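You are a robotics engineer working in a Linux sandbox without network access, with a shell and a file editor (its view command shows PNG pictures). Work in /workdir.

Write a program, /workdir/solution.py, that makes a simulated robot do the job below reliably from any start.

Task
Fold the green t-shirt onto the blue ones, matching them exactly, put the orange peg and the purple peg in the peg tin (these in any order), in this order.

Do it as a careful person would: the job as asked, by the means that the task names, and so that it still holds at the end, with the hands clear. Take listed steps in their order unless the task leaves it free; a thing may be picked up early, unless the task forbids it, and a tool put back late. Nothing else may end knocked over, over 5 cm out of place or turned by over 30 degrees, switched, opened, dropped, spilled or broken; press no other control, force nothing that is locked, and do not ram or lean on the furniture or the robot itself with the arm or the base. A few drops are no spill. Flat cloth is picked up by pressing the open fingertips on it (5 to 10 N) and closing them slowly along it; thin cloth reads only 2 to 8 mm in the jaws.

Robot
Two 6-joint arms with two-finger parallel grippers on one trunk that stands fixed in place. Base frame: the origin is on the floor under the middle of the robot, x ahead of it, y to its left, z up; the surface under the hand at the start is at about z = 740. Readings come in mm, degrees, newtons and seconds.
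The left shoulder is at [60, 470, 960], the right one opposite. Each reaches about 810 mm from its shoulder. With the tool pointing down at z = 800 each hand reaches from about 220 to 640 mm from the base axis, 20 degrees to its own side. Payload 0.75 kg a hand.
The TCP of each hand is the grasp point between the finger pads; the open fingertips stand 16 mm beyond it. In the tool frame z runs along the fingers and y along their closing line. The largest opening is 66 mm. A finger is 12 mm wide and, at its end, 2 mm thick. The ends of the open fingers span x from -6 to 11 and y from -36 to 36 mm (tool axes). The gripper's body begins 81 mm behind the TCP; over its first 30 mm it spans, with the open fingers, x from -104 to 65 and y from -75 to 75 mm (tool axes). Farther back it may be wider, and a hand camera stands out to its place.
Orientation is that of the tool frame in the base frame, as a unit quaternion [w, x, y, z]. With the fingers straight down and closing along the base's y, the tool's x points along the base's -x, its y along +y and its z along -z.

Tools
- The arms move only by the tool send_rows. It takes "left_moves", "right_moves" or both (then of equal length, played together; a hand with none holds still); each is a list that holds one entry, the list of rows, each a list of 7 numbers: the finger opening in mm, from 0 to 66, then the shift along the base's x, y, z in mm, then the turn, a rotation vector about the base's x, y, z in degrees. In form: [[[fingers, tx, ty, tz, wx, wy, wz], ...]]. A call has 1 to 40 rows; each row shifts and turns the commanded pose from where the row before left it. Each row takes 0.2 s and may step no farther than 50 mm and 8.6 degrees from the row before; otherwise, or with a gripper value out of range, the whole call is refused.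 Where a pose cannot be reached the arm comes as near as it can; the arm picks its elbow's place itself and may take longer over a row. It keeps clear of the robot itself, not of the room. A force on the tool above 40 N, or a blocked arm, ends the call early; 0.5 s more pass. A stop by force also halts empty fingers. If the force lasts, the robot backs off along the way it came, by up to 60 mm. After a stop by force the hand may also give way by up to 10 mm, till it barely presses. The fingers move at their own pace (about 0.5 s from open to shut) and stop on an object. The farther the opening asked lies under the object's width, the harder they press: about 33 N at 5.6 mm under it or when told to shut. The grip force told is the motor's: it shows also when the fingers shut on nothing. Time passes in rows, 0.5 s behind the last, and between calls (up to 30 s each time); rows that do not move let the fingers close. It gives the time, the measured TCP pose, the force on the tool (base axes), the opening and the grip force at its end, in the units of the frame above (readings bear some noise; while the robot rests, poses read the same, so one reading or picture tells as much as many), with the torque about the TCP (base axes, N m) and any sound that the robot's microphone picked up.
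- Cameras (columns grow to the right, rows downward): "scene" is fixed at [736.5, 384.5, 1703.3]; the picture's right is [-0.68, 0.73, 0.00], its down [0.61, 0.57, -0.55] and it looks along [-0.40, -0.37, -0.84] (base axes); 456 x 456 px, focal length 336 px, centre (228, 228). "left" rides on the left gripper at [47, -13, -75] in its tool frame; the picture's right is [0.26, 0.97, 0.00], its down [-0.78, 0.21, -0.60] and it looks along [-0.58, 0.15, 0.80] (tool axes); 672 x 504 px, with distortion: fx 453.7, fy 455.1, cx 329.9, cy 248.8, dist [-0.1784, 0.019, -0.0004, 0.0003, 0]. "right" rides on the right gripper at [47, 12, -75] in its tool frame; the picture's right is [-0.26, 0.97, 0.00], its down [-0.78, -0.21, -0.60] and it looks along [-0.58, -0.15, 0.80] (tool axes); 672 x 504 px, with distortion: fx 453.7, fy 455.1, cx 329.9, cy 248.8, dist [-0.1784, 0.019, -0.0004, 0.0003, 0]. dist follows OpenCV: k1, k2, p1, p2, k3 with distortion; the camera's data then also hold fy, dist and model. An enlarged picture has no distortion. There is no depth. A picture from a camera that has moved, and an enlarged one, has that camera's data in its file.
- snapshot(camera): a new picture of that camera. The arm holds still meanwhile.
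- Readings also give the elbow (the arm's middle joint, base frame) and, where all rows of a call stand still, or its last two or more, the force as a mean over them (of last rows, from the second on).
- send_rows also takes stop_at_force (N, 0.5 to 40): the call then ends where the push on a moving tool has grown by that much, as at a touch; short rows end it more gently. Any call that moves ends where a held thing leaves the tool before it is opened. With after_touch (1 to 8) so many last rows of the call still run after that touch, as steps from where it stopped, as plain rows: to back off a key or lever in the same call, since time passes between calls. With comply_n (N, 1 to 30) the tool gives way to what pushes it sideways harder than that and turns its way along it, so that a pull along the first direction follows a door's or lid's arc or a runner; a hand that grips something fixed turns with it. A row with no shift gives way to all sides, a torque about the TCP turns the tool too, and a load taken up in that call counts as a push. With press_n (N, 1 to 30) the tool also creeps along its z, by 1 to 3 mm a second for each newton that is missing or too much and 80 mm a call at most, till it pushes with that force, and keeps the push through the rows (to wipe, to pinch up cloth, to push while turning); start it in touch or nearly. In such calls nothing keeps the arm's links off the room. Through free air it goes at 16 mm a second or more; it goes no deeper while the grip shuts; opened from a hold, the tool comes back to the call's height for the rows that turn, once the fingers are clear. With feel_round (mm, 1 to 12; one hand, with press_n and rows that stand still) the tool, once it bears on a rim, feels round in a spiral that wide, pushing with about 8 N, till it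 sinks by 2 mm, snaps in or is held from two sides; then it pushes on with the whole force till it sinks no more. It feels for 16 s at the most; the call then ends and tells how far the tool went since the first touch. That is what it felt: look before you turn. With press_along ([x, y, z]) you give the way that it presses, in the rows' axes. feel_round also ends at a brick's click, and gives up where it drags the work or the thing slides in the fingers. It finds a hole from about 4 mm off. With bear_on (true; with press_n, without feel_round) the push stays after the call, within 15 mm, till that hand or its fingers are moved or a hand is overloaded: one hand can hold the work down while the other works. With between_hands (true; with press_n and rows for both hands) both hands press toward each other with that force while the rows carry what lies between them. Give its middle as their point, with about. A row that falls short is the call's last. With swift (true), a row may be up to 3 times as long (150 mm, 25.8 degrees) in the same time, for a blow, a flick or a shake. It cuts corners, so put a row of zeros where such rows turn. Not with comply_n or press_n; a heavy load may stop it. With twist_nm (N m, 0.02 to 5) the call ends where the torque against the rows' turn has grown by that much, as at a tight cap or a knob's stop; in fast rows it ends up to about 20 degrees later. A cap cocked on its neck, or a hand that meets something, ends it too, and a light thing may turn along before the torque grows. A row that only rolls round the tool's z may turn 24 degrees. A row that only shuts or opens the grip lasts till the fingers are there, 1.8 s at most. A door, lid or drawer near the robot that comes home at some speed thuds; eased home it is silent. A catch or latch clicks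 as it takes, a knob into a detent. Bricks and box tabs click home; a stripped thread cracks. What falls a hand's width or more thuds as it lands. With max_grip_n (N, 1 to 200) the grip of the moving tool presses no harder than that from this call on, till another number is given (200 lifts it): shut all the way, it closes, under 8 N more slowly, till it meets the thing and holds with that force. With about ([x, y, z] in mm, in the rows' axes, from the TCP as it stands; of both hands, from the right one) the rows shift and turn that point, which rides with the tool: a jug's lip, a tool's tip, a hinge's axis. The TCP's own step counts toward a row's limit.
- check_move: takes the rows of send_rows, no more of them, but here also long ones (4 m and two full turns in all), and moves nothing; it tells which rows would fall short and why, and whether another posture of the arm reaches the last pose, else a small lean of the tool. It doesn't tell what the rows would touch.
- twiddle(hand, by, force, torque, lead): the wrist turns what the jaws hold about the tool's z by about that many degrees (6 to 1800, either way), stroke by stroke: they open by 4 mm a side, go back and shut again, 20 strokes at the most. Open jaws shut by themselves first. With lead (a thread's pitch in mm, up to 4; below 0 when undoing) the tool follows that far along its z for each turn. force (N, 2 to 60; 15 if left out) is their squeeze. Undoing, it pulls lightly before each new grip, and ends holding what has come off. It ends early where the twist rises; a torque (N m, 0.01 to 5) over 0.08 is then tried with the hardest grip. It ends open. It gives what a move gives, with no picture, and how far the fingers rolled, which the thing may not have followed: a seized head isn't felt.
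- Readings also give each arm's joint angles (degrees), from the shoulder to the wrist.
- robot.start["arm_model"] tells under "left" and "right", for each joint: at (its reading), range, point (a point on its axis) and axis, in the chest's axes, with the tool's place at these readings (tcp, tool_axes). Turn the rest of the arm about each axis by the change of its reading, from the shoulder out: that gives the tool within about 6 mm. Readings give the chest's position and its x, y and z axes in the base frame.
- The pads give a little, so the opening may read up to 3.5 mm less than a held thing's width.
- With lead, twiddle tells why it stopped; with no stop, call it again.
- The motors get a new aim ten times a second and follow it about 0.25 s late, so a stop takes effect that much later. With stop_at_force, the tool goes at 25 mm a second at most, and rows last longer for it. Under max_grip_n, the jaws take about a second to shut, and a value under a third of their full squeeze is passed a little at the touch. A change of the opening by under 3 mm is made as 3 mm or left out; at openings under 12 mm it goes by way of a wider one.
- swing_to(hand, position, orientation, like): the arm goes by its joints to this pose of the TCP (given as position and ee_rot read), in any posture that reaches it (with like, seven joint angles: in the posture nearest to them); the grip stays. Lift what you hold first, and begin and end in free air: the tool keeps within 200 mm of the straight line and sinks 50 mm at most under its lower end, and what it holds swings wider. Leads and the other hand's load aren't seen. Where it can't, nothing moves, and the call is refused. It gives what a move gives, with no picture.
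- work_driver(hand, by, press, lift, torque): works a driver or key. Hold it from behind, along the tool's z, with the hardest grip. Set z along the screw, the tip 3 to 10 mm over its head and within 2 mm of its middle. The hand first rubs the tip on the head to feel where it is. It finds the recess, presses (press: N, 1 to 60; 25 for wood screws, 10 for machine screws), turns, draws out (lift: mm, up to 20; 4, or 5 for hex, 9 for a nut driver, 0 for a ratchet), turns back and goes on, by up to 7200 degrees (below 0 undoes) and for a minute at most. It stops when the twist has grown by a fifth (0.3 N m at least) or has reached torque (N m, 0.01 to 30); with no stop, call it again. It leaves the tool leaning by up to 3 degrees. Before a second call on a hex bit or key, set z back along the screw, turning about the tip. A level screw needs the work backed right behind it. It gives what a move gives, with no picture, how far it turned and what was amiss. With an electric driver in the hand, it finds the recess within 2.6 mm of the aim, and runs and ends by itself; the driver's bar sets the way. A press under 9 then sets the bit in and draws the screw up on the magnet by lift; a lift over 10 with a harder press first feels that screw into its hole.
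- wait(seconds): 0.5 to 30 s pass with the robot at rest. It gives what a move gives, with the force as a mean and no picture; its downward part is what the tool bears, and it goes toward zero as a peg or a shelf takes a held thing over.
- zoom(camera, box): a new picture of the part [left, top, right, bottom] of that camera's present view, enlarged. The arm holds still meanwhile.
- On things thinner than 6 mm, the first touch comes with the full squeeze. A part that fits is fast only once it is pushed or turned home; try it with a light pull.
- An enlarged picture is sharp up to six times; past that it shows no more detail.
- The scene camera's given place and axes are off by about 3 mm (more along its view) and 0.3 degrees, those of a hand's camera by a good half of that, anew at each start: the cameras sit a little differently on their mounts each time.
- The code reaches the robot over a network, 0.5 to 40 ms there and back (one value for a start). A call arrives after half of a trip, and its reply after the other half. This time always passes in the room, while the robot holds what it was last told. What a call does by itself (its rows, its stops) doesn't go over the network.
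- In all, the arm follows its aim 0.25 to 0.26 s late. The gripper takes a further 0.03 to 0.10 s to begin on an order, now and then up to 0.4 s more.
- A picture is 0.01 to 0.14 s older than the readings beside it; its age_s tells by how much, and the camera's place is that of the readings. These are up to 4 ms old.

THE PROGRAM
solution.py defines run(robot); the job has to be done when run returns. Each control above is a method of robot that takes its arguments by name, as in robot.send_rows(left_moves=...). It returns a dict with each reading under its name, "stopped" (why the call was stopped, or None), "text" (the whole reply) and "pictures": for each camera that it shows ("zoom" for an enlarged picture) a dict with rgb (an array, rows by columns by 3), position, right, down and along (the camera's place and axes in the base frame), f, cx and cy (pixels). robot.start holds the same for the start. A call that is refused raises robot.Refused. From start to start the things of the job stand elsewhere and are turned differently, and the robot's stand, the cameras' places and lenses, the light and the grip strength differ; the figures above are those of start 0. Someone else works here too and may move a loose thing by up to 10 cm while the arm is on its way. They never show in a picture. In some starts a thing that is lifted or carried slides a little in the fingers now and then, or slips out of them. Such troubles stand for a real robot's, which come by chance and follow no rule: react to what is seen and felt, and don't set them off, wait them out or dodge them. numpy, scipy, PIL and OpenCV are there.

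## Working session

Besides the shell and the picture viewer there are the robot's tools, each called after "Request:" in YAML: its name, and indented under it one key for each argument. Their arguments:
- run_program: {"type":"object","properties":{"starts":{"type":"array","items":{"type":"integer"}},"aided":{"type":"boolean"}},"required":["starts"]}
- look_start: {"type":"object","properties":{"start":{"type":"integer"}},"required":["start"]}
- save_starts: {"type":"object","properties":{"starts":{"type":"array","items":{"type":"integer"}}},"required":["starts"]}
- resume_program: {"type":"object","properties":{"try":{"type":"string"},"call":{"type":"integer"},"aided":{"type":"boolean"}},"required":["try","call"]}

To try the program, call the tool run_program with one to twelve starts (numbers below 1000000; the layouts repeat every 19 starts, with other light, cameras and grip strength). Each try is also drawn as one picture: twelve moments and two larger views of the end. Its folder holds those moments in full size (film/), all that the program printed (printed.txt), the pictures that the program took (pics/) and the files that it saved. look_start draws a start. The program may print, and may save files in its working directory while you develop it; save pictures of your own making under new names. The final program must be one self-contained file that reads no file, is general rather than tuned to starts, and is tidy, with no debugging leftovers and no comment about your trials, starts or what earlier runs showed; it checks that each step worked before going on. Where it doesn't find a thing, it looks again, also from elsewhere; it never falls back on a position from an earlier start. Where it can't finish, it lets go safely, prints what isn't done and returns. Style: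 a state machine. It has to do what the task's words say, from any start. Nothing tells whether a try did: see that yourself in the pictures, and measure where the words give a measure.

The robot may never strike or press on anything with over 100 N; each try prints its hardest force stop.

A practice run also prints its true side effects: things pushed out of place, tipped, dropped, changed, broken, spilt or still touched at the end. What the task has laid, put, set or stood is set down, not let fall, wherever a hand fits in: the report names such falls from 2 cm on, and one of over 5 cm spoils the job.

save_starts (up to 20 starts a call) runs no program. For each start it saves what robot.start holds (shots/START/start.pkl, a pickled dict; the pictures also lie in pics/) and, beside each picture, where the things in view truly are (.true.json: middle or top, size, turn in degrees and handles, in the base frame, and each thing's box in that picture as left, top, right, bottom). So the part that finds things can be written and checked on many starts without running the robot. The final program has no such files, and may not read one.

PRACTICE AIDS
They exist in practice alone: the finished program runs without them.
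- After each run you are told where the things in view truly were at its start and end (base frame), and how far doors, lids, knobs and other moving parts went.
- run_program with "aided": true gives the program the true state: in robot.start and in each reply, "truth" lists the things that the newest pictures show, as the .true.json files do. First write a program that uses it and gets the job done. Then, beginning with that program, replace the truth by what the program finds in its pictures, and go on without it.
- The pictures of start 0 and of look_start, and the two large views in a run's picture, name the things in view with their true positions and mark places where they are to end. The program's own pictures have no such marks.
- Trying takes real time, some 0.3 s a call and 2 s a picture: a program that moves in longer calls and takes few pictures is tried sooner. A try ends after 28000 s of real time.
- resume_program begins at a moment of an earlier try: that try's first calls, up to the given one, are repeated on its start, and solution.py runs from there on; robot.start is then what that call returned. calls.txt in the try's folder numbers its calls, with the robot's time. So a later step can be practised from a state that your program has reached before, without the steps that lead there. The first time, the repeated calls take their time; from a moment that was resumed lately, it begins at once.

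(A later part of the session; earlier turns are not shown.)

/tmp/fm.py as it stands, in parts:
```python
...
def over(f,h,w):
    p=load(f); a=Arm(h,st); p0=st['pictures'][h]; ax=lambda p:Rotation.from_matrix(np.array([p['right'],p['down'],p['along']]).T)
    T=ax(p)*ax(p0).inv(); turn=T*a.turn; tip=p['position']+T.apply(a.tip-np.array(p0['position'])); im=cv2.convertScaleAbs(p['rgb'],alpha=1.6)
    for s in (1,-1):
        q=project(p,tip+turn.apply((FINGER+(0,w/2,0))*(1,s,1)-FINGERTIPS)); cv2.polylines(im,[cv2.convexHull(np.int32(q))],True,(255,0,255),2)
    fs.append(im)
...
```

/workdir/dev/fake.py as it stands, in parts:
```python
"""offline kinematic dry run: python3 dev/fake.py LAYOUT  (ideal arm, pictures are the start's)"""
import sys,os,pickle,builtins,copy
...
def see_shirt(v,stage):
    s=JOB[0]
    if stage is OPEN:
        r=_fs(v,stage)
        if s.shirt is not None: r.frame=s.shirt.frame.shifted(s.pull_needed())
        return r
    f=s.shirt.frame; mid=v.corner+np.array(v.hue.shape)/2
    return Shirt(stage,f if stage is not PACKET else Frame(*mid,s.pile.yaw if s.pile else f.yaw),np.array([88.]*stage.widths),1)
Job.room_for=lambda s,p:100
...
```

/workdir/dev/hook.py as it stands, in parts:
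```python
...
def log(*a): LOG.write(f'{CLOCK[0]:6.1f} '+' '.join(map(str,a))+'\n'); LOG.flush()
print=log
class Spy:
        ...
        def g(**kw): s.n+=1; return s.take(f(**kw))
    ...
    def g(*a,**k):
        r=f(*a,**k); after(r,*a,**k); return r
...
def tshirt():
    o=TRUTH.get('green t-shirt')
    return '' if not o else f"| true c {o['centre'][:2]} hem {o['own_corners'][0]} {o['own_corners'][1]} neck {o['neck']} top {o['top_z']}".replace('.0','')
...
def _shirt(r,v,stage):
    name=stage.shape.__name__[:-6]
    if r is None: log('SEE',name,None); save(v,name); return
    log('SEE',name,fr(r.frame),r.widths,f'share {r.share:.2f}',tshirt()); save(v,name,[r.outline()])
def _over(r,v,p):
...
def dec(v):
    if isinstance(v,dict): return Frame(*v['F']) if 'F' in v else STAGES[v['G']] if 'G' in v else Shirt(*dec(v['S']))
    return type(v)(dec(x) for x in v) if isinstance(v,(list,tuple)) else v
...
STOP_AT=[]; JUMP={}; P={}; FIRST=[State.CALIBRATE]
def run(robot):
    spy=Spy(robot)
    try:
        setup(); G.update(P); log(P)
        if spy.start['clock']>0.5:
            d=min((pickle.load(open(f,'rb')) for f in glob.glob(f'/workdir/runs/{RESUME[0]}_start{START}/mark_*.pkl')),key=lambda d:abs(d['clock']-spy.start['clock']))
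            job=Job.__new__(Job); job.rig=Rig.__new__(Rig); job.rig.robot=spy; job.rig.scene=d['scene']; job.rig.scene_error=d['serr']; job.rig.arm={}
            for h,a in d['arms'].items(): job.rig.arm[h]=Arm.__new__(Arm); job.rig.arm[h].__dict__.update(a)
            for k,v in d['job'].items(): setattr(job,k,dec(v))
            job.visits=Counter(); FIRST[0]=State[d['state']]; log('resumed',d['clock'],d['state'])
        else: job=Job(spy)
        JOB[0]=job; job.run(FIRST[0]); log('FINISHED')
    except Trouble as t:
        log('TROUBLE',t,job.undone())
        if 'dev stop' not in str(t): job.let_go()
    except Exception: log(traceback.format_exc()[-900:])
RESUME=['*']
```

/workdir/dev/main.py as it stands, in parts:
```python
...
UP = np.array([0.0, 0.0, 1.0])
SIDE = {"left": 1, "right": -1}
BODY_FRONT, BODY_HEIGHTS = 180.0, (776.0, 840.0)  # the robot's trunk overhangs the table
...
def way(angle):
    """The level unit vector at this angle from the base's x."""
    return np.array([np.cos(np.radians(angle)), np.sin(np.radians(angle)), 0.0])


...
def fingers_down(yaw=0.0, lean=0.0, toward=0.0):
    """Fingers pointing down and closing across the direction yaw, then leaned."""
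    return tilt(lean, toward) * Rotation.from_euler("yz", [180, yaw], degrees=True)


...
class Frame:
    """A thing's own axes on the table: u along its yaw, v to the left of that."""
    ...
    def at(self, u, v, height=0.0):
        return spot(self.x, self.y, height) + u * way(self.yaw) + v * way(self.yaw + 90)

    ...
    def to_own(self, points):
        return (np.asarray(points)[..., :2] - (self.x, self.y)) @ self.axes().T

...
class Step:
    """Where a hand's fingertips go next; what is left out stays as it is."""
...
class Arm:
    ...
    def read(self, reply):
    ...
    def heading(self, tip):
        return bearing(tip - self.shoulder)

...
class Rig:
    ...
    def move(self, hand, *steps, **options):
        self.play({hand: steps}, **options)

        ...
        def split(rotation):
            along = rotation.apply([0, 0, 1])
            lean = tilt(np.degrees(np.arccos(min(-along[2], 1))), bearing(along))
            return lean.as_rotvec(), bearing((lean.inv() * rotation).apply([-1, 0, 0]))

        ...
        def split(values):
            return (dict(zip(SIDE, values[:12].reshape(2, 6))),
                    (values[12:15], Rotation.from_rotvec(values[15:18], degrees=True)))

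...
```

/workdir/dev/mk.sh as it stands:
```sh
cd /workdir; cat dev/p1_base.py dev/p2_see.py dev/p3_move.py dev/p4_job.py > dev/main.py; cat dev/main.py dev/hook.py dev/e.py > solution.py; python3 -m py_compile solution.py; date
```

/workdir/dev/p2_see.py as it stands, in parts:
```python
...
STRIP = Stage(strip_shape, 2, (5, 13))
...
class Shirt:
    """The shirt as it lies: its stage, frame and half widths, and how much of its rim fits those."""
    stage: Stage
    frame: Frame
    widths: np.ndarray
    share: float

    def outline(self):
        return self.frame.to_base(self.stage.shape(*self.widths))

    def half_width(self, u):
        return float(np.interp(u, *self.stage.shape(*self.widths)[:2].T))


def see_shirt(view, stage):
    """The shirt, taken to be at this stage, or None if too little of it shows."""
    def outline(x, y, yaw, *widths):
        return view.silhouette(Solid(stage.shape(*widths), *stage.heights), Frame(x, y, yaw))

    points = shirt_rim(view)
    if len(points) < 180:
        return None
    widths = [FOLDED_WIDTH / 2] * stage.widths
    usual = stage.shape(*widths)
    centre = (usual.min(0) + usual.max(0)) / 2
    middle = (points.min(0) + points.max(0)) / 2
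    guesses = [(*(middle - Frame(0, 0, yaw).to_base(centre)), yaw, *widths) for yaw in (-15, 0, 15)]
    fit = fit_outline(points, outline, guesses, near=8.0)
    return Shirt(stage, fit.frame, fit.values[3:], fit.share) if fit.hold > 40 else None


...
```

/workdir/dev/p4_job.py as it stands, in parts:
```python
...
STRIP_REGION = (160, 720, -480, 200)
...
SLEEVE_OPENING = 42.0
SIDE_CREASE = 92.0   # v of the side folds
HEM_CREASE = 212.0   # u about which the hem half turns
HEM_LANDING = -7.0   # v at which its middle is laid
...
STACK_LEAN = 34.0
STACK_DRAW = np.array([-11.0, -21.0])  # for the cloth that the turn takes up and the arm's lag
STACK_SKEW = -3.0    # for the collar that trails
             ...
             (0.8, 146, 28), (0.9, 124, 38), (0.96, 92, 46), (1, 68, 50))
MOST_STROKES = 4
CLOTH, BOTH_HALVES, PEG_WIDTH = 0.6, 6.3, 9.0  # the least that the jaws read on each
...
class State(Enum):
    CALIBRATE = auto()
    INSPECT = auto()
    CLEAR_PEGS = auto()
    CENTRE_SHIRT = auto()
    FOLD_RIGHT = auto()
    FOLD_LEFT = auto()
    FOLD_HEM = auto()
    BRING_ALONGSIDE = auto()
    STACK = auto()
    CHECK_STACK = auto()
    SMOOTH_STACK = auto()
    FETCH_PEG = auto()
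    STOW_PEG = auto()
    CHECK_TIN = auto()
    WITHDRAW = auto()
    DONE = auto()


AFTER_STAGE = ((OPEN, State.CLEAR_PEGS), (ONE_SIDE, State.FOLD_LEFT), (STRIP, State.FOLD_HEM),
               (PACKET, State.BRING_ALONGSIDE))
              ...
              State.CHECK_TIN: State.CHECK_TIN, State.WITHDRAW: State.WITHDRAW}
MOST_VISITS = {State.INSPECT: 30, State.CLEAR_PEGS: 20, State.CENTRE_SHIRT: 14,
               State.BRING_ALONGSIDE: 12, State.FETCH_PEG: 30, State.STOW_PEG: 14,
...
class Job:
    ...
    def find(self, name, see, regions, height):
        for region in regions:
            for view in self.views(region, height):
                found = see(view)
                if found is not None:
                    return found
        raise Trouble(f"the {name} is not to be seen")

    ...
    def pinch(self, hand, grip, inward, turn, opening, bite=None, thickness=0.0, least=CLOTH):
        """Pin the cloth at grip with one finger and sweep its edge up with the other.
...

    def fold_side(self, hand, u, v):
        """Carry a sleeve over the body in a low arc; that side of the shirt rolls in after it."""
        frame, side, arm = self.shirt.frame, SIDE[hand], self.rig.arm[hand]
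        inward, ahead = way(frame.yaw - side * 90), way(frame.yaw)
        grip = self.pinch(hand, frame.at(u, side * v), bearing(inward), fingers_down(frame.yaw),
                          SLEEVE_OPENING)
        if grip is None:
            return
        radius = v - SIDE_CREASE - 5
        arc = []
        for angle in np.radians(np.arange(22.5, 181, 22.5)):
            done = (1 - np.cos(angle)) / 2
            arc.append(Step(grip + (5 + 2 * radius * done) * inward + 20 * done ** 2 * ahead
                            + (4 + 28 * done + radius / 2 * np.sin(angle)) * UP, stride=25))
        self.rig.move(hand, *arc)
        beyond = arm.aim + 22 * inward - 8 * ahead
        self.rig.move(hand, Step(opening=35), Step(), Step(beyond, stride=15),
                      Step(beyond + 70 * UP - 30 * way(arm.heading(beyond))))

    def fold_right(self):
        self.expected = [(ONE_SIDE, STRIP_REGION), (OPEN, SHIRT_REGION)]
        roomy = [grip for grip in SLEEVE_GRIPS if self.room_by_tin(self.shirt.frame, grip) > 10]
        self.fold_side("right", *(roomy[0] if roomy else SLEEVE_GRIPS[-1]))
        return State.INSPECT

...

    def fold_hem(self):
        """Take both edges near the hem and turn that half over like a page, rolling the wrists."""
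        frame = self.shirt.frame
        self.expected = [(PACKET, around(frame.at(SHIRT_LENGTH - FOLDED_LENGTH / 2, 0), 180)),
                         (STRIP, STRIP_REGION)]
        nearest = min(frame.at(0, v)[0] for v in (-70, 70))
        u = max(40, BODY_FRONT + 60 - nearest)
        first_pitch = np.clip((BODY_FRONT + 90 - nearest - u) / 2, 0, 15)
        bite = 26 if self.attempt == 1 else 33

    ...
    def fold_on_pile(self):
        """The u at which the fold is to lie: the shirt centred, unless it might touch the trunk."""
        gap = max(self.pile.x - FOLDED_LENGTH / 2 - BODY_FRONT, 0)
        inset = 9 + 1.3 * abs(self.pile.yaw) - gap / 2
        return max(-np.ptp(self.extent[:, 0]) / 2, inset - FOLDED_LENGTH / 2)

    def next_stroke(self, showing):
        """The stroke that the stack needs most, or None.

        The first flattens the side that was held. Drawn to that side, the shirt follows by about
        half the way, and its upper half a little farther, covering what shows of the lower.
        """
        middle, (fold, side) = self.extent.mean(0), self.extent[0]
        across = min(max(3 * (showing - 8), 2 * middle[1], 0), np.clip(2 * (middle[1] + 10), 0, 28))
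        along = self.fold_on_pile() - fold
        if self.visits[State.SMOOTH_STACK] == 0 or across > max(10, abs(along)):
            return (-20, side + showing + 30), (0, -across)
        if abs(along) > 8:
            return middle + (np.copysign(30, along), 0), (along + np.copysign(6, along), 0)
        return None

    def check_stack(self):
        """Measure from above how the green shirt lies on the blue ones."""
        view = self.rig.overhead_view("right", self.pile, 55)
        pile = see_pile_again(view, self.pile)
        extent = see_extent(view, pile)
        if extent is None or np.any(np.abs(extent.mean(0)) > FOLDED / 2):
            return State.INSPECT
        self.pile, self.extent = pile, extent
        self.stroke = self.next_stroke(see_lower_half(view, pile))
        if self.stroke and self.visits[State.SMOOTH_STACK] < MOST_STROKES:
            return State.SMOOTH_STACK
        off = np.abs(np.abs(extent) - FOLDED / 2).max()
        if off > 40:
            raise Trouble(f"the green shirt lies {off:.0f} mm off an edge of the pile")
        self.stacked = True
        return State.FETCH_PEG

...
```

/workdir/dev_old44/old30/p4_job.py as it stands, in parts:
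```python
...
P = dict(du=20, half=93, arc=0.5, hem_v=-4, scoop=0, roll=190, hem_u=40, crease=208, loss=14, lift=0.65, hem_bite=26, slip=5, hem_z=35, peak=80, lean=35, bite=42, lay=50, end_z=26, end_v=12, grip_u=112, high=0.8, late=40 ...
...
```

View /workdir/pics/v.png

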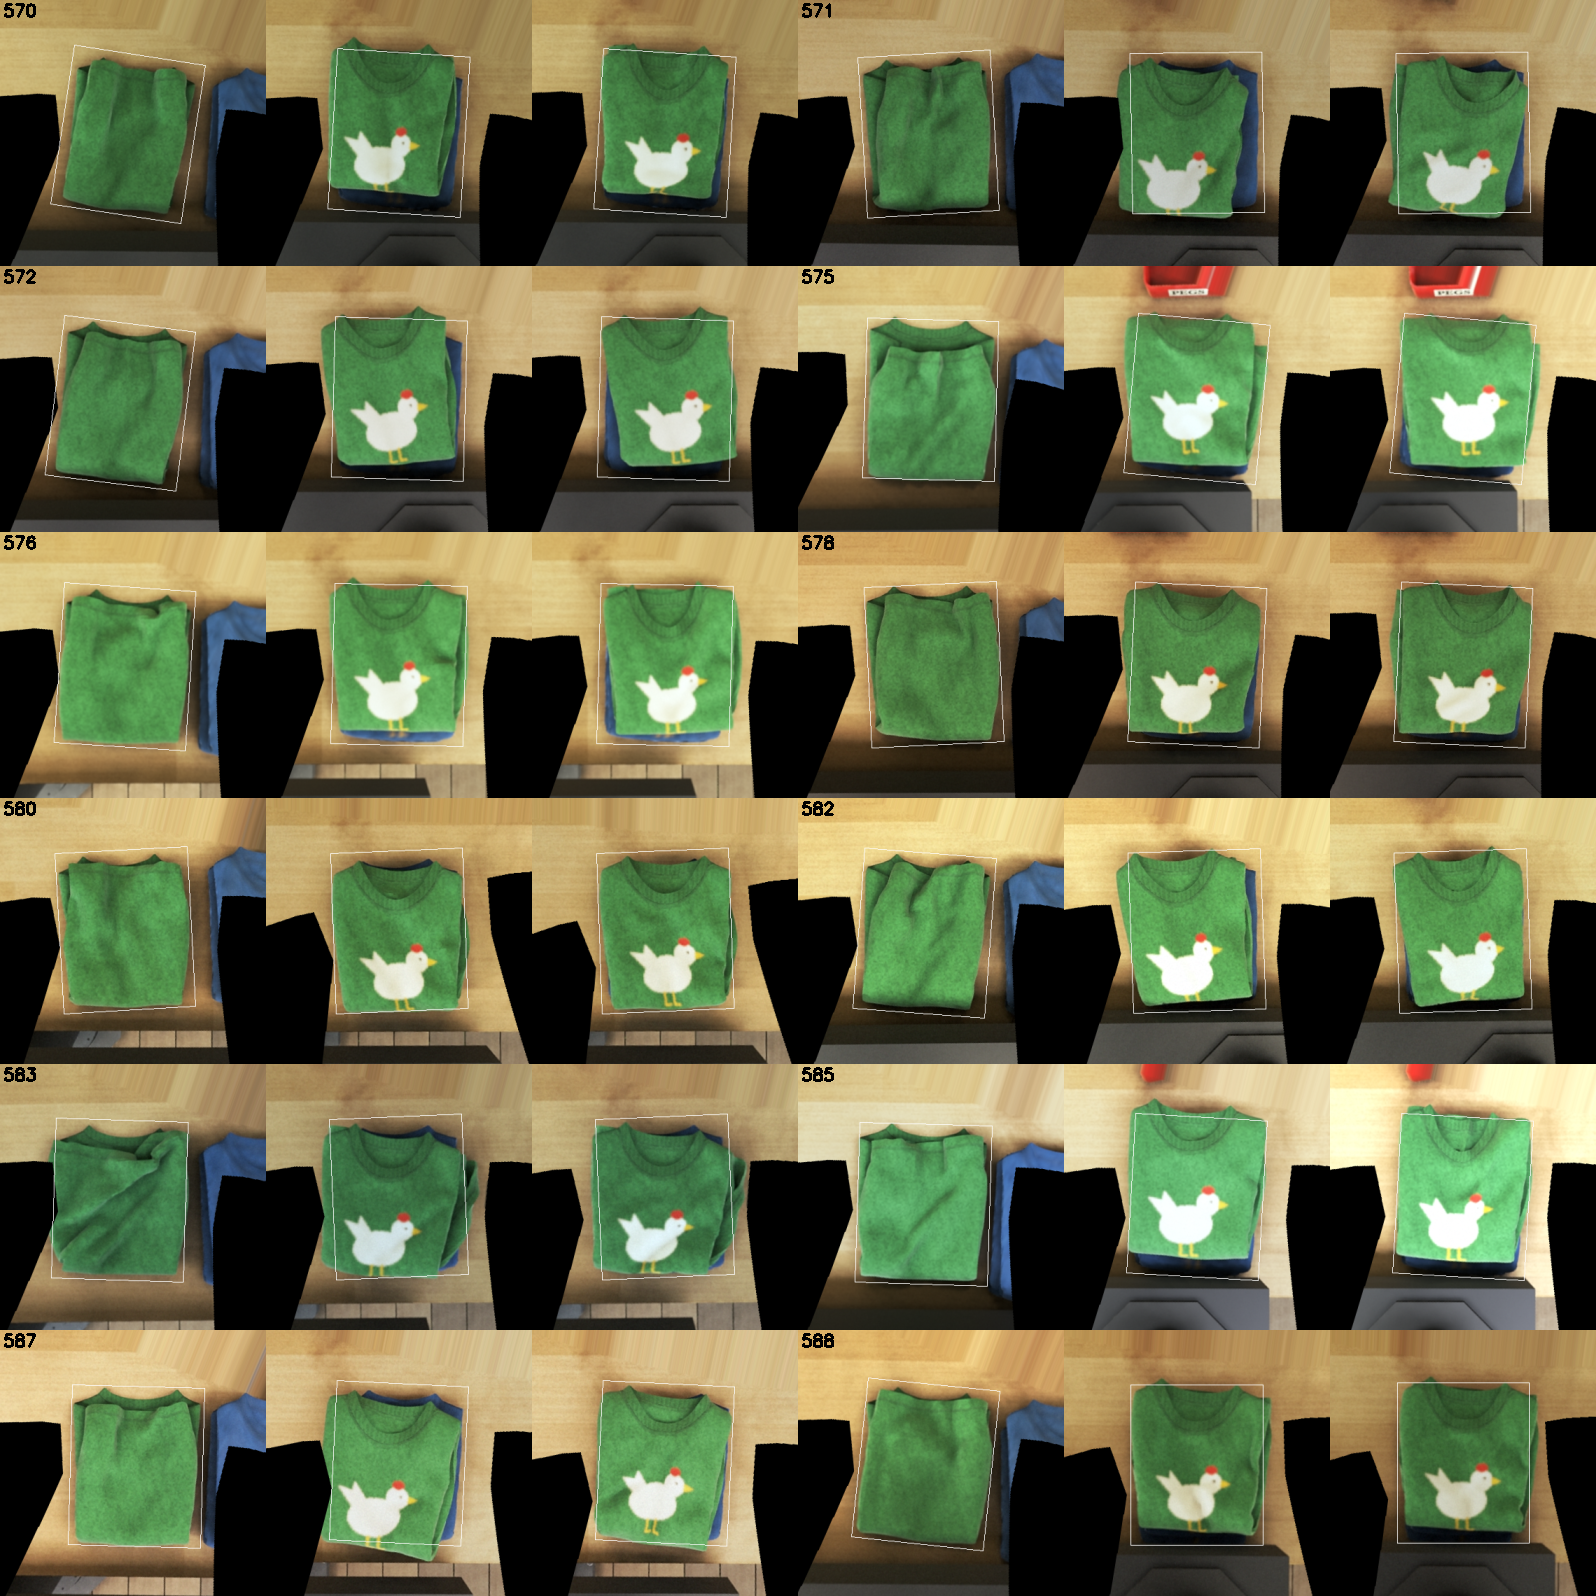

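```bash
cd /workdir; ls runs/046_start583 | grep top_ | tr '\n' ' '; grep -n -A48 "STATE FOLD_RIGHT" runs/046_start583/log.txt | cut -c1-170; python3 dev/seq.py 046 583,576,588 400x4 one_side:0 strip:0 packet:0 extent:-1
```

```text
top_01_open.png top_02_open.png top_03_orange.png top_04_open.png top_05_purple.png top_06_open.png top_07_open.png top_08_shift.png top_09_one_side.png top_10_shift.png top_11_strip.png top_12_one_side.png top_13_shift.png top_14_shift.png top_15_packet.png top_16_strip.png top_17_blue.png top_18_packet.png top_19_blue.png top_20_blue.png top_21_packet.png top_22_extent.png top_23_shift.png top_24_end.png top_25_end.png top_26_end.png 83: 102.9 STATE FOLD_RIGHT call 74
84- 105.6   travel<pinch r tip=[ 534. -245.  793.] e=[ -4.  -3. -12.] Fz=1 w=42.5 
85- 106.6   pinch<fold_side r tip=[ 534. -243.  775.] e=[-4. -0. -5.] Fz=2 w=42.5 
86- 106.6 SEE shift [-6. -1.  0.]
87- 108.0   touch_down<pinch r tip=[ 531. -243.  747.] e=[-1. -0.  0.] Fz=2 w=42.5 
88- 109.5   touch_down<pinch r tip=[ 533. -243.  742.] e=[1. 0. 6.] Fz=10 w=42.1 press 
89- 111.3   pinch<fold_side r tip=[ 539. -222.  742.] e=[7. 0. 4.] Fz=8 w=2.3 press 
90- 115.4   fold_side<fold_right r tip=[556.  42. 759.] e=[  0.  -3. -13.] Fz=2 w=2.2 
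91- 117.6   fold_side<fold_right r tip=[526.  44. 829.] e=[ -2.  -1. -13.] Fz=-2 w=35.3 
92- 117.6 STATE INSPECT call 82
93- 120.6   park<inspect r tip=[ 299. -234.  947.] e=[5. 3. 7.] Fz=0 w=35.3 
94- 120.6 SEE one_side (207,10,-1.5) [84. 98.] share 0.99 | true c [443, 36] hem [219, -48, 746] [215, 176, 742] neck [640, -4, 742] top 766
95- 120.6 STATE FOLD_LEFT call 84
96- 124.5   travel<pinch l tip=[536. 248. 792.] e=[-13.  -3. -13.] Fz=2 w=41.8 
97- 125.5   pinch<fold_side l tip=[536. 251. 769.] e=[-13.   1. -11.] Fz=1 w=41.8 
98- 125.5 SEE shift [ 1. -2.  0.]
99- 126.9   touch_down<pinch l tip=[544. 250. 741.] e=[-5.  2. -6.] Fz=2 w=41.8 
100- 128.4   touch_down<pinch l tip=[547. 249. 739.] e=[-2.  0.  6.] Fz=9 w=41.6 press 
101- 130.2   pinch<fold_side l tip=[553. 229. 739.] e=[4. 2. 4.] Fz=7 w=2.5 press 
102- 134.3   fold_side<fold_left l tip=[560. -39. 766.] e=[-3.  1. -6.] Fz=2 w=2.5 
103- 136.5   fold_side<fold_left l tip=[526. -39. 825.] e=[ -7.   1. -17.] Fz=-2 w=34.6 
104- 136.5 STATE INSPECT call 92
105- 140.7   park<inspect l tip=[374. 590. 952.] e=[ 3.  8. 12.] Fz=-4 w=34.6 
106- 140.7 SEE strip (212,15,-1.6) [ 86. 100.] share 0.84 | true c [448, 10] hem [223, -40, 746] [242, 111, 750] neck [640, -2, 742] top 768
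107- 140.7 SEE one_side (210,-26,-19.3) [  39. -105.] share 0.82 | true c [448, 10] hem [223, -40, 746] [242, 111, 750] neck [640, -2, 742] top 768
108- 140.7 STATE FOLD_HEM call 95
109- 144.0   travel<pinch r tip=[250. -72. 797.] e=[ -5.  -2. -11.] Fz=2 w=46.8 
110- 144.9   pinch<fold_hem r tip=[251. -72. 779.] e=[-3. -2. -4.] Fz=2 w=46.8 
111- 144.9 SEE edge [ 0. 11.  0.]
112- 146.4   touch_down<pinch r tip=[260. -53. 754.] e=[5. 6. 4.] Fz=3 w=46.8 
113- 147.9   touch_down<pinch r tip=[260. -51. 742.] e=[6. 7. 2.] Fz=7 w=47.2 press 
114- 149.7   pinch<fold_hem r tip=[259. -28. 743.] e=[8. 8. 3.] Fz=8 w=7.6 press 
115- 152.0   fold_hem<run r tip=[262. -36. 754.] e=[ 5.  5. -2.] Fz=2 w=5.8 
116- 155.4   travel<pinch l tip=[248. 103. 797.] e=[-11.   5. -11.] Fz=2 w=46.4 
117- 156.3   pinch<fold_hem l tip=[251. 102. 778.] e=[-8.  4. -5.] Fz=2 w=46.4 
118- 156.3 SEE edge [ 0. 10. -0.]
119- 157.7   touch_down<pinch l tip=[263. 108. 749.] e=[ 4. -1. -0.] Fz=2 w=46.4 
120- 159.3   touch_down<pinch l tip=[263. 108. 742.] e=[ 4. -1.  7.] Fz=19 w=47.2 press 
121- 161.0   pinch<fold_hem l tip=[262.  76. 742.] e=[  8. -10.   3.] Fz=10 w=3.4 press 
122- 163.4   fold_hem<run l tip=[264.  82. 757.] e=[ 4. -8.  1.] Fz=2 w=3.2 
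123- 171.2   fold_hem<run r tip=[599. -68. 773.] e=[ 4.  0. -2.] Fz=2 w=3.4 
124- 171.2   fold_hem<run l tip=[598.  62. 768.] e=[-0. -1. -7.] Fz=2 w=3.4 
125- 173.7   release_edges<fold_hem r tip=[ 598. -150.  859.] e=[-0. -2. -6.] Fz=-3 w=24.5 
126- 173.7   release_edges<fold_hem l tip=[605. 147. 855.] e=[ -2.   4. -10.] Fz=-3 w=24.5 
127- 173.7 STATE INSPECT call 111
128- 181.1   park<inspect l tip=[297. 237. 945.] e=[4. 1. 5.] Fz=-0 w=24.5 
129- 181.1   park<inspect r tip=[ 461. -325.  938.] e=[-3. -2. -2.] Fz=-0 w=24.5 
130- 181.1 SEE packet (547,-1,-1.3) [108.] share 0.88 | true c [534, 2] hem [641, -72, 760] [625, 82, 754] neck [640, -2, 742] top 788
131- 184.4   park<inspect l tip=[377. 590. 944.] e=[7. 7. 4.] Fz=-1 w=24.5 
```

View /workdir/pics/v.png

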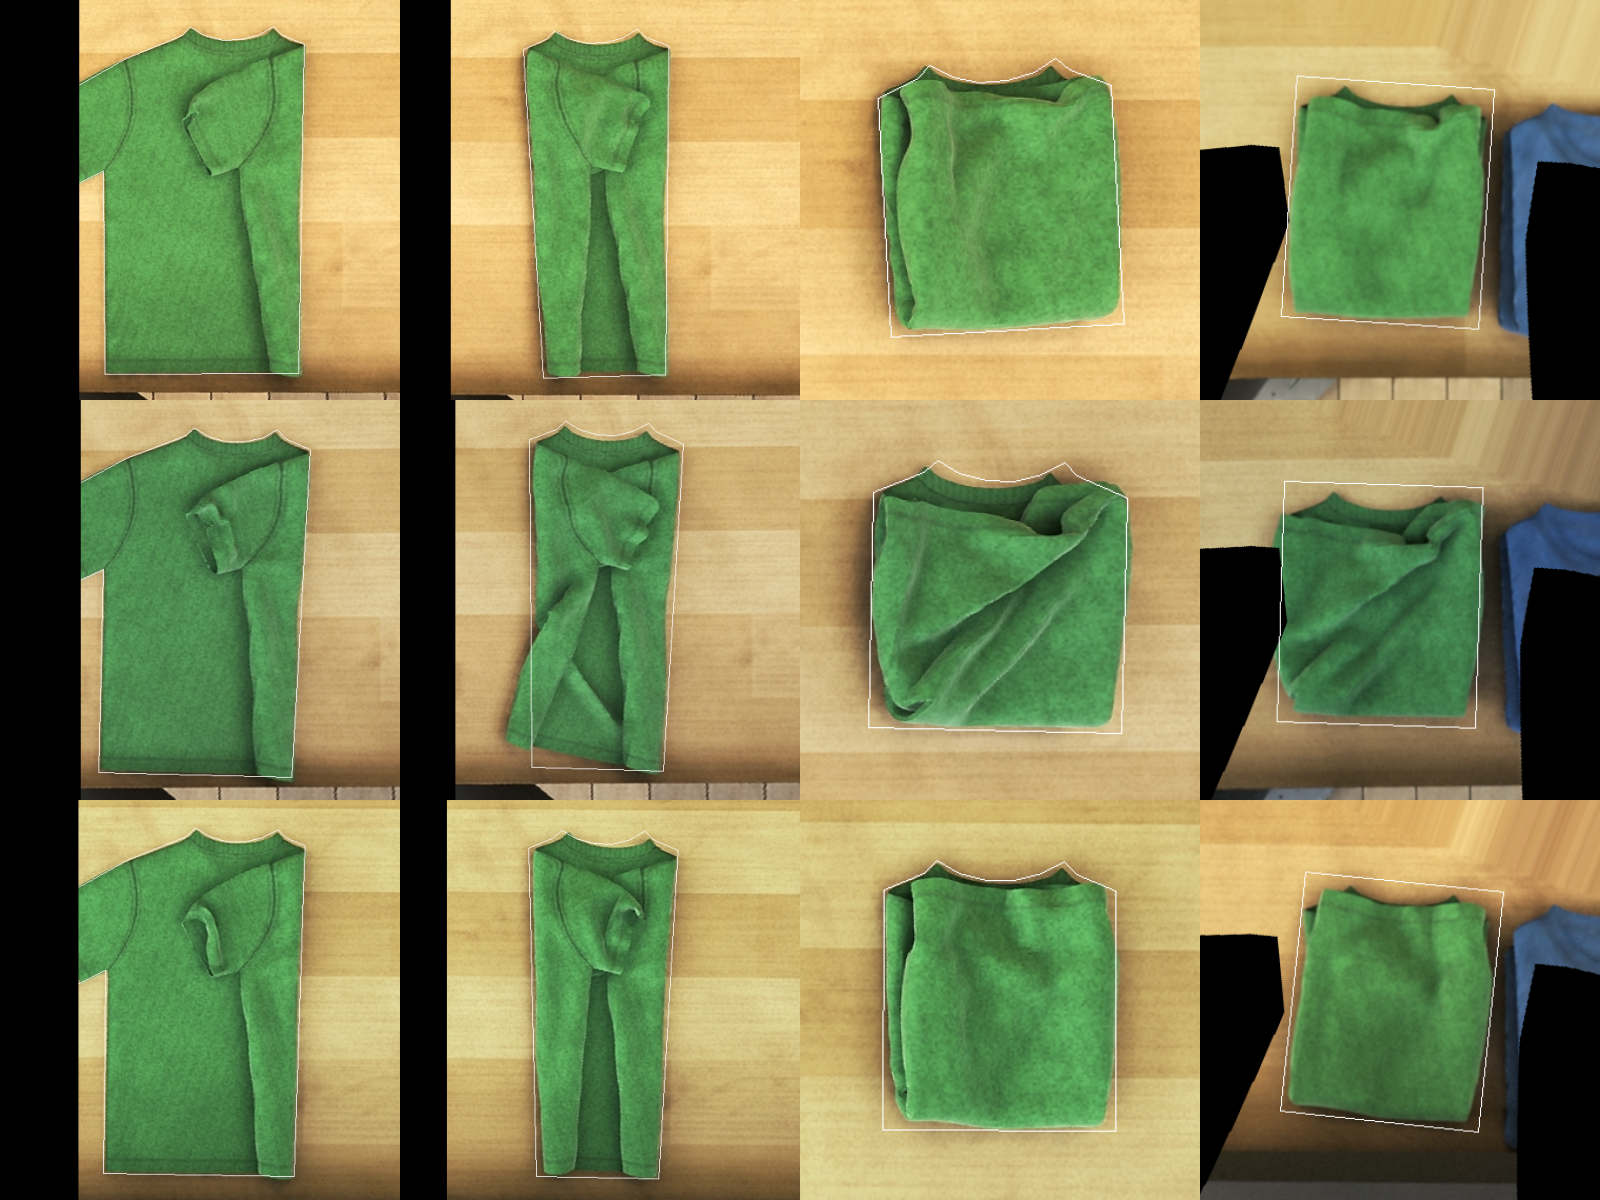

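```bash
cd /workdir; cat > dev/strips.py <<'E'
import sys,glob,re,numpy as np
rows=[]
for n in sys.argv[1:]:
  for d in sorted(glob.glob(f'/workdir/runs/{n}_*')):
    try: L=open(d+'/log.txt').read()
    except Exception: continue
    s=int(d.split('start')[1])
    a=re.search(r'SEE one_side \((.*?)\) \[(.*?)\] share ([\d.]+)(.*)',L[L.find('STATE FOLD_RIGHT'):]); b=re.search(r'SEE strip \((.*?)\) \[(.*?)\] share ([\d.]+)(.*)',L[L.find('STATE FOLD_LEFT'):])
    if not a or not b: continue
    f=lambda m:[float(x) for x in m.group(2).split()]+[float(m.group(3))]
    h=re.search(r'hem \[(.*?)\] \[(.*?)\] neck \[(.*?)\]',b.group(4)); 
    if h:
        H=[np.array([float(x) for x in g.split(',')]) for g in h.groups()]; yaw=np.radians(float(a.group(1).split(',')[2]))
        v=[(x[1]-H[2][1])-(x[0]-H[2][0])*np.tan(yaw) for x in H[:2]]
    else: v=[np.nan]*2
    rows.append((int(n),s,s%19,*f(a),*f(b),*v))
R=np.array(rows); np.set_printoptions(precision=2,suppress=True,linewidth=200)
print(len(R)); print('mean',np.nanmean(R[:,3:],0),'sd',np.nanstd(R[:,3:],0))
print(R[np.argsort(R[:,8])[:8]]); print(R[np.argsort(R[:,5])[:4]]); print(R[np.argsort(-np.nan_to_num(R[:,10]))[:8]]); print(R[np.argsort(np.nan_to_num(R[:,9]))[:5]])
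for k in range(19):
    Q=R[R[:,2]==k]
    if len(Q): print(k,len(Q),np.round(np.nanmean(Q[:,[3,4,6,7,9,10]],0)),np.round(np.nanstd(Q[:,[9,10]],0)))
E
python3 dev/strips.py 030 031 032 033 034 037 044 045 046 2>/dev/null
```

```text
(no output)
```

```bash
cd /workdir; python3 dev/strips.py 032 033 034 037 044 045 046 2>&1 | tail -50
```

```text
84
mean [ 76.81  91.33   0.99  74.73  93.06   0.98 -53.25  58.29] sd [ 9.93  6.51  0.01  5.22  3.9   0.02 15.14 10.99]
[[ 46.   583.    13.    84.    98.     0.99  86.   100.     0.84 -48.92 102.58]
 [ 32.   331.     8.    99.   108.     0.97  81.    97.     0.92 -56.55  75.41]
 [ 45.   551.     0.    74.    95.     0.99  68.    94.     0.92 -41.42  70.58]
 [ 34.   507.    13.    75.    87.     0.96  81.    95.     0.92 -57.59  67.91]
 [ 33.   446.     9.    86.   104.     0.98  70.    93.     0.94 -59.18  53.78]
 [ 33.   423.     5.    89.   102.     0.96  76.    94.     0.95 -46.08  70.88]
 [ 45.   568.    17.    65.    89.     0.97  76.    91.     0.95 -68.84  41.89]
 [ 34.   490.    15.    88.    95.     0.98  78.    97.     0.95 -54.69  70.43]]
[[ 33.   423.     5.    89.   102.     0.96  76.    94.     0.95 -46.08  70.88]
 [ 34.   507.    13.    75.    87.     0.96  81.    95.     0.92 -57.59  67.91]
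 [ 37.   525.    12.    75.    94.     0.96  76.    99.     0.96 -51.16  56.86]
 [ 46.   572.     2.    73.    94.     0.96  66.    87.     0.96 -53.44  58.56]]
[[ 46.   583.    13.    84.    98.     0.99  86.   100.     0.84 -48.92 102.58]
 [ 46.   587.    17.    60.    83.     0.97  69.    90.     0.95 -31.1   82.23]
 [ 33.   427.     9.    68.    84.     1.    75.    98.     0.98 -34.54  77.44]
 [ 33.   442.     5.    90.    94.     1.    79.    94.     0.99 -42.57  76.59]
 [ 32.   331.     8.    99.   108.     0.97  81.    97.     0.92 -56.55  75.41]
 [ 46.   588.    18.    81.    89.     1.    79.    97.     0.99 -49.55  71.56]
 [ 32.   350.     8.    89.    96.     0.98  78.    98.     1.   -52.73  71.28]
 [ 34.   510.    16.    93.    90.     0.98  78.    90.     0.98 -25.64  71.12]]
[[ 37.   524.    11.    76.    85.     0.97  80.    89.     0.97 -74.67  49.38]
 [ 37.   531.    18.    81.    91.     0.98  81.    94.     0.98 -73.61  65.37]
 [ 34.   485.    10.    75.    84.     1.    82.    92.     0.96 -72.87  57.53]
 [ 44.   545.    13.    85.    91.     0.99  75.    89.     1.   -72.13  53.81]
 [ 37.   516.     3.    67.    84.     1.    78.    92.     1.   -71.1   56.08]]
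0 9 [ 70.  92.  70.  94. -53.  59.] [6. 6.]
1 8 [ 71.  91.  72.  93. -53.  48.] [17.  8.]
2 10 [ 73.  93.  75.  94. -58.  56.] [7. 6.]
3 2 [ 75.  88.  76.  94. -66.  55.] [5. 1.]
4 1 [ 88. 108.  81. 103. -58.  69.] [0. 0.]
5 7 [ 81.  93.  77.  92. -54.  63.] [ 8. 11.]
6 4 [ 76.  86.  78.  92. -41.  55.] [30.  9.]
7 1 [ 75.  89.  69.  87. -56.  47.] [0. 0.]
8 8 [ 83.  91.  76.  94. -58.  63.] [4. 8.]
9 4 [ 76.  93.  74.  96. -54.  63.] [12.  9.]
10 4 [ 83.  90.  79.  92. -41.  49.] [23. 12.]
11 1 [ 76.  85.  80.  89. -75.  49.] [0. 0.]
12 5 [ 78.  97.  69.  91. -49.  58.] [8. 4.]
13 5 [ 79.  91.  76.  94. -56.  65.] [ 9. 20.]
14 1 [ 90.  84.  75.  88. -58.  48.] [0. 0.]
15 4 [ 79.  90.  75.  94. -50.  60.] [16. 11.]
16 2 [ 80.  90.  78.  94. -43.  66.] [17.  5.]
17 4 [ 71.  88.  73.  91. -42.  60.] [26. 15.]
18 4 [ 82.  90.  78.  94. -62.  65.] [10.  5.]
```

```bash
cd /workdir; cat > dev/hemw.py <<'E'
import sys,glob,re,numpy as np,cv2
from PIL import Image
exec(open('/workdir/dev/main.py').read())
rows=[]
for n in sys.argv[1:]:
  for d in sorted(glob.glob(f'/workdir/runs/{n}_*')):
    try: L=open(d+'/log.txt').read()
    except Exception: continue
    s=int(d.split('start')[1]); out=[int(n),s]
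    for name,after in (('one_side','FOLD_RIGHT'),('strip','FOLD_LEFT')):
        b=re.search(r'SEE %s \((.*?)\) \[(.*?)\] share ([\d.]+)'%name,L[L.find('STATE '+after):]); f=sorted(glob.glob(d+f'/top_*_{name}.png'))
        if not b or not f: break
        im=np.array(Image.open(f[0]))[::-1,::-1].astype(float); g=(im[...,1]>im[...,0]*1.12)&(im[...,1]>im[...,2]*1.12)
        g=cv2.morphologyEx(cv2.morphologyEx(np.uint8(g),cv2.MORPH_CLOSE,np.ones((3,3))),cv2.MORPH_OPEN,np.ones((5,5)))
        F=Frame(*map(float,b.group(1).split(','))); Q=F.to_own(np.argwhere(g)+(160,-480)); Q=Q[(Q[:,0]<70)&(np.abs(Q[:,1])<200)]
        near=float(b.group(2).split()[0])
        out+=[near,-Q[:,1].min()]+([Q[:,1].max(),np.ptp(Q[:,1])] if name=='strip' else [])
    if len(out)==8: rows.append(out)
R=np.array(rows); np.set_printoptions(precision=0,suppress=True,linewidth=200)
print(len(R),R.mean(0),R.std(0))
for c in (3,5,6,7): print(R[np.argsort(-R[:,c])[:5]])
E
python3 dev/hemw.py 030 031 032 033 034 037 044 045 046
```

```text
108 [ 37. 447.  87.  81.  75.  79.  76. 155.] [  6. 116.  30.  14.   5.   5.   7.  10.]
[[ 34. 507.  75. 179.  81.  88.  98. 186.]
 [ 32. 331.  99. 106.  81.  87.  78. 165.]
 [ 31. 318.  86.  97.  77.  84.  78. 162.]
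 [ 31. 312.  95.  97.  82.  88.  79. 166.]
 [ 34. 490.  88.  96.  78.  90.  74. 164.]]
[[ 34. 490.  88.  96.  78.  90.  74. 164.]
 [ 34. 507.  75. 179.  81.  88.  98. 186.]
 [ 33. 404.  87.  89.  84.  88.  83. 171.]
 [ 34. 498.  88.  95.  81.  88.  84. 172.]
 [ 31. 312.  95.  97.  82.  88.  79. 166.]]
[[ 46. 583.  84.  87.  86.  84. 119. 204.]
 [ 34. 507.  75. 179.  81.  88.  98. 186.]
 [ 31. 317.  66.  68.  75.  79.  95. 174.]
 [ 44. 542.  82.  82.  87.  86.  87. 174.]
 [ 31. 319.  65.  67.  75.  79.  87. 166.]]
[[ 46. 583.  84.  87.  86.  84. 119. 204.]
 [ 34. 507.  75. 179.  81.  88.  98. 186.]
 [ 44. 542.  82.  82.  87.  86.  87. 174.]
 [ 31. 317.  66.  68.  75.  79.  95. 174.]
 [ 34. 498.  88.  95.  81.  88.  84. 172.]]
```

```bash
cd /workdir; python3 - <<'E'
p='dev/p2_see.py'; s=open(p).read()
s=s.replace('''    """The shirt as it lies: its stage, frame and half widths, and how much of its rim fits those."""
    stage: Stage
    frame: Frame
    widths: np.ndarray
    share: float
''','''    """The shirt as it lies: its stage, frame and half widths, and how much of its rim fits those."""
    stage: Stage
    frame: Frame
    widths: np.ndarray
    share: float
    rim: np.ndarray
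''')
s=s.replace('''        return float(np.interp(u, *self.stage.shape(*self.widths)[:2].T))
''','''        return float(np.interp(u, *self.stage.shape(*self.widths)[:2].T))

    def hem_reach(self, side):
        """How far the cloth reaches out to the left or the right near the hem."""
        u, v = self.frame.to_own(self.rim).T
        return np.max(SIDE[side] * v[u < 70], initial=0)
''')
s=s.replace("Shirt(stage, fit.frame, fit.values[3:], fit.share) if","Shirt(stage, fit.frame, fit.values[3:], fit.share, points) if")
open(p,'w').write(s)

p='dev/p4_job.py'; s=open(p).read()
s=s.replace("    FOLD_HEM = auto()\n","    TUCK_CORNER = auto()\n    FOLD_HEM = auto()\n")
s=s.replace("(STRIP, State.FOLD_HEM)","(STRIP, State.TUCK_CORNER)")
a=s.index("    def fold_side(self"); b=s.index("    def fold_right(self")
s=s[:a]+'''    def lay_over(self, hand, grip, reach, rise, forward):
        """Carry pinched cloth inward over the shirt in an arc, and let go of it."""
        arm, yaw = self.rig.arm[hand], self.shirt.frame.yaw
        inward, ahead = way(yaw - SIDE[hand] * 90), way(yaw)
        arc = []
        for angle in np.radians(np.arange(22.5, 181, 22.5)):
            done = (1 - np.cos(angle)) / 2
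            arc.append(Step(grip + (5 + reach * done) * inward + forward * done ** 2 * ahead
                            + (4 + 28 * done + rise * np.sin(angle)) * UP, stride=25))
        self.rig.move(hand, *arc)
        beyond = arm.aim + 22 * inward - 0.4 * max(forward, 0) * ahead
        self.rig.move(hand, Step(opening=35), Step(), Step(beyond, stride=15),
                      Step(beyond + 70 * UP - 1.5 * max(forward, 0) * way(arm.heading(beyond))))

    def fold_side(self, hand, u, v):
        """Carry a sleeve over the body in a low arc; that side of the shirt rolls in after it."""
        frame, side = self.shirt.frame, SIDE[hand]
        grip = self.pinch(hand, frame.at(u, side * v), frame.yaw - side * 90, fingers_down(frame.yaw),
                          SLEEVE_OPENING)
        if grip is not None:
            radius = v - SIDE_CREASE - 5
            self.lay_over(hand, grip, 2 * radius, radius / 2, 20)

'''+s[b:]
s=s.replace('''    def fold_hem(self):
''','''    def tuck_corner(self):
        """If a corner of the hem has not rolled in with its side, lift it and lay it over."""
        frame, hand = self.shirt.frame, max(SIDE, key=self.shirt.hem_reach)
        reach = self.shirt.hem_reach(hand)
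        if reach < LOOSE_CORNER or self.attempt > 2:
            return State.FOLD_HEM
        self.expected = [(STRIP, STRIP_REGION)]
        place = frame.at(max(55, BODY_FRONT + 80 - frame.x), SIDE[hand] * (reach - 28))
        grip = self.pinch(hand, place, frame.yaw - SIDE[hand] * 90, fingers_down(frame.yaw), 42, bite=22)
        if grip is not None:
            self.lay_over(hand, grip, reach - 55, 45, -10)
        return State.INSPECT

    def fold_hem(self):
''')
s=s.replace("HEM_CREASE = 212.0","LOOSE_CORNER = 105.0  # v beyond which a corner of the hem has not rolled in\nHEM_CREASE = 212.0")
s=s.replace("MOST_VISITS = {State.INSPECT: 30,","MOST_VISITS = {State.INSPECT: 30, State.TUCK_CORNER: 8,")
s=s.replace("np.array([-11.0, -21.0])","np.array([-11.0, -24.0])")
a=s.index("        middle, (fold, side) = self.extent.mean(0)"); b=s.index("    def check_stack(self)")
s=s[:a]+'''        middle, (fold, side) = self.extent.mean(0), self.extent[0]
        wanted = max(3 * (showing - 8), min(2 * middle[1], showing + 8), 0)
        across = min(wanted, np.clip(2 * (middle[1] + 10), 0, 28))
        along = self.fold_on_pile() - fold
        if self.visits[State.SMOOTH_STACK] == 0 or across > 12:
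            return (-20, side + showing + 30), (0, -across)
        if abs(along) > 13:
            return middle + (np.copysign(50, along), 0), (along + np.copysign(6, along), 0)
        return None

'''+s[b:]
s=s.replace("MOST_STROKES = 4","MOST_STROKES = 3")
open(p,'w').write(s)
p='dev/hook.py'; s=open(p).read()
s=s.replace("else Shirt(*dec(v['S']))","else Shirt(*dec(v['S']),np.zeros((1,2)))")
s=s.replace("FIRST[0]=State[d['state']];","FIRST[0]=State[P.get('FROM',d['state'])];")
s=s.replace("f'share {r.share:.2f}',tshirt())","f'share {r.share:.2f}','reach %.0f %.0f'%(r.hem_reach('left'),r.hem_reach('right')) if stage is STRIP else '',tshirt())")
open(p,'w').write(s)
p='dev/fake.py'; s=open(p).read()
s=s.replace("np.array([88.]*stage.widths),1)","np.array([88.]*stage.widths),1,np.zeros((1,2))+500)")
open(p,'w').write(s)
E
cat > dev/e.py <<'E'
def setup():
    STOP_AT.append('STACK'); RESUME[0]='046'
    P.update(FROM='INSPECT')
E
sh dev/mk.sh; sed -n 93,98p runs/046_start583/calls.txt | cut -c1-120
```

```text
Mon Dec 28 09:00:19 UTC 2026
93 140.7 s send_rows
94 140.7 s zoom
95 141.2 s zoom
96 144.0 s send_rows
97 144.9 s send_rows
98 145.0 s snapshot
```

Request:
resume_program:
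  try: "046_start583"
  call: 95
  aided: true

```text
start 583: the program ran to its end; ended at 278 s after 60 calls; force stops 0; side effects: none; picture: runs/047_start583/film.png
truly, at the start (base frame, mm): green t-shirt middle [485.0, -169.0, 742.0], its own corners (two of the hem, then the upper outer ends) [[250.0, -330.0, 742.0], [257.0, 2.0, 742.0], [606.0, 80.0, 743.0], [594.0, -424.0, 743.0]], the middle of its top edge [688.0, -174.0, 742.0], 100% lying open; orange peg middle [401.0, 99.0, 748.0], turned 128.0 degrees; wash tin top [652.0, -477.0, 744.0], turned -83.0 degrees; purple peg middle [359.0, 218.0, 748.0], turned -62.0 degrees; folded blue t-shirt middle [358.0, -564.0, 771.0], turned -89.0 degrees; folded blue t-shirt middle [356.0, -561.0, 750.0], turned -91.0 degrees; peg tin middle [652.0, -477.0, 762.0], turned -83.0 degrees
truly, at the end (base frame, mm): green t-shirt middle [340.0, -355.0, 753.0], its own corners (two of the hem, then the upper outer ends) [[450.0, -399.0, 760.0], [425.0, -312.0, 746.0], [371.0, -412.0, 756.0], [359.0, -316.0, 754.0]], the middle of its top edge [447.0, -353.0, 742.0], 26% lying open; orange peg middle [414.0, 336.0, 748.0], turned 129.0 degrees; wash tin top [652.0, -477.0, 744.0], turned -83.0 degrees; purple peg middle [295.0, 282.0, 748.0], turned -62.0 degrees; folded blue t-shirt middle [358.0, -564.0, 771.0], turned -89.0 degrees; folded blue t-shirt middle [356.0, -561.0, 750.0], turned -91.0 degrees; peg tin middle [652.0, -477.0, 762.0], turned -83.0 degrees
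```

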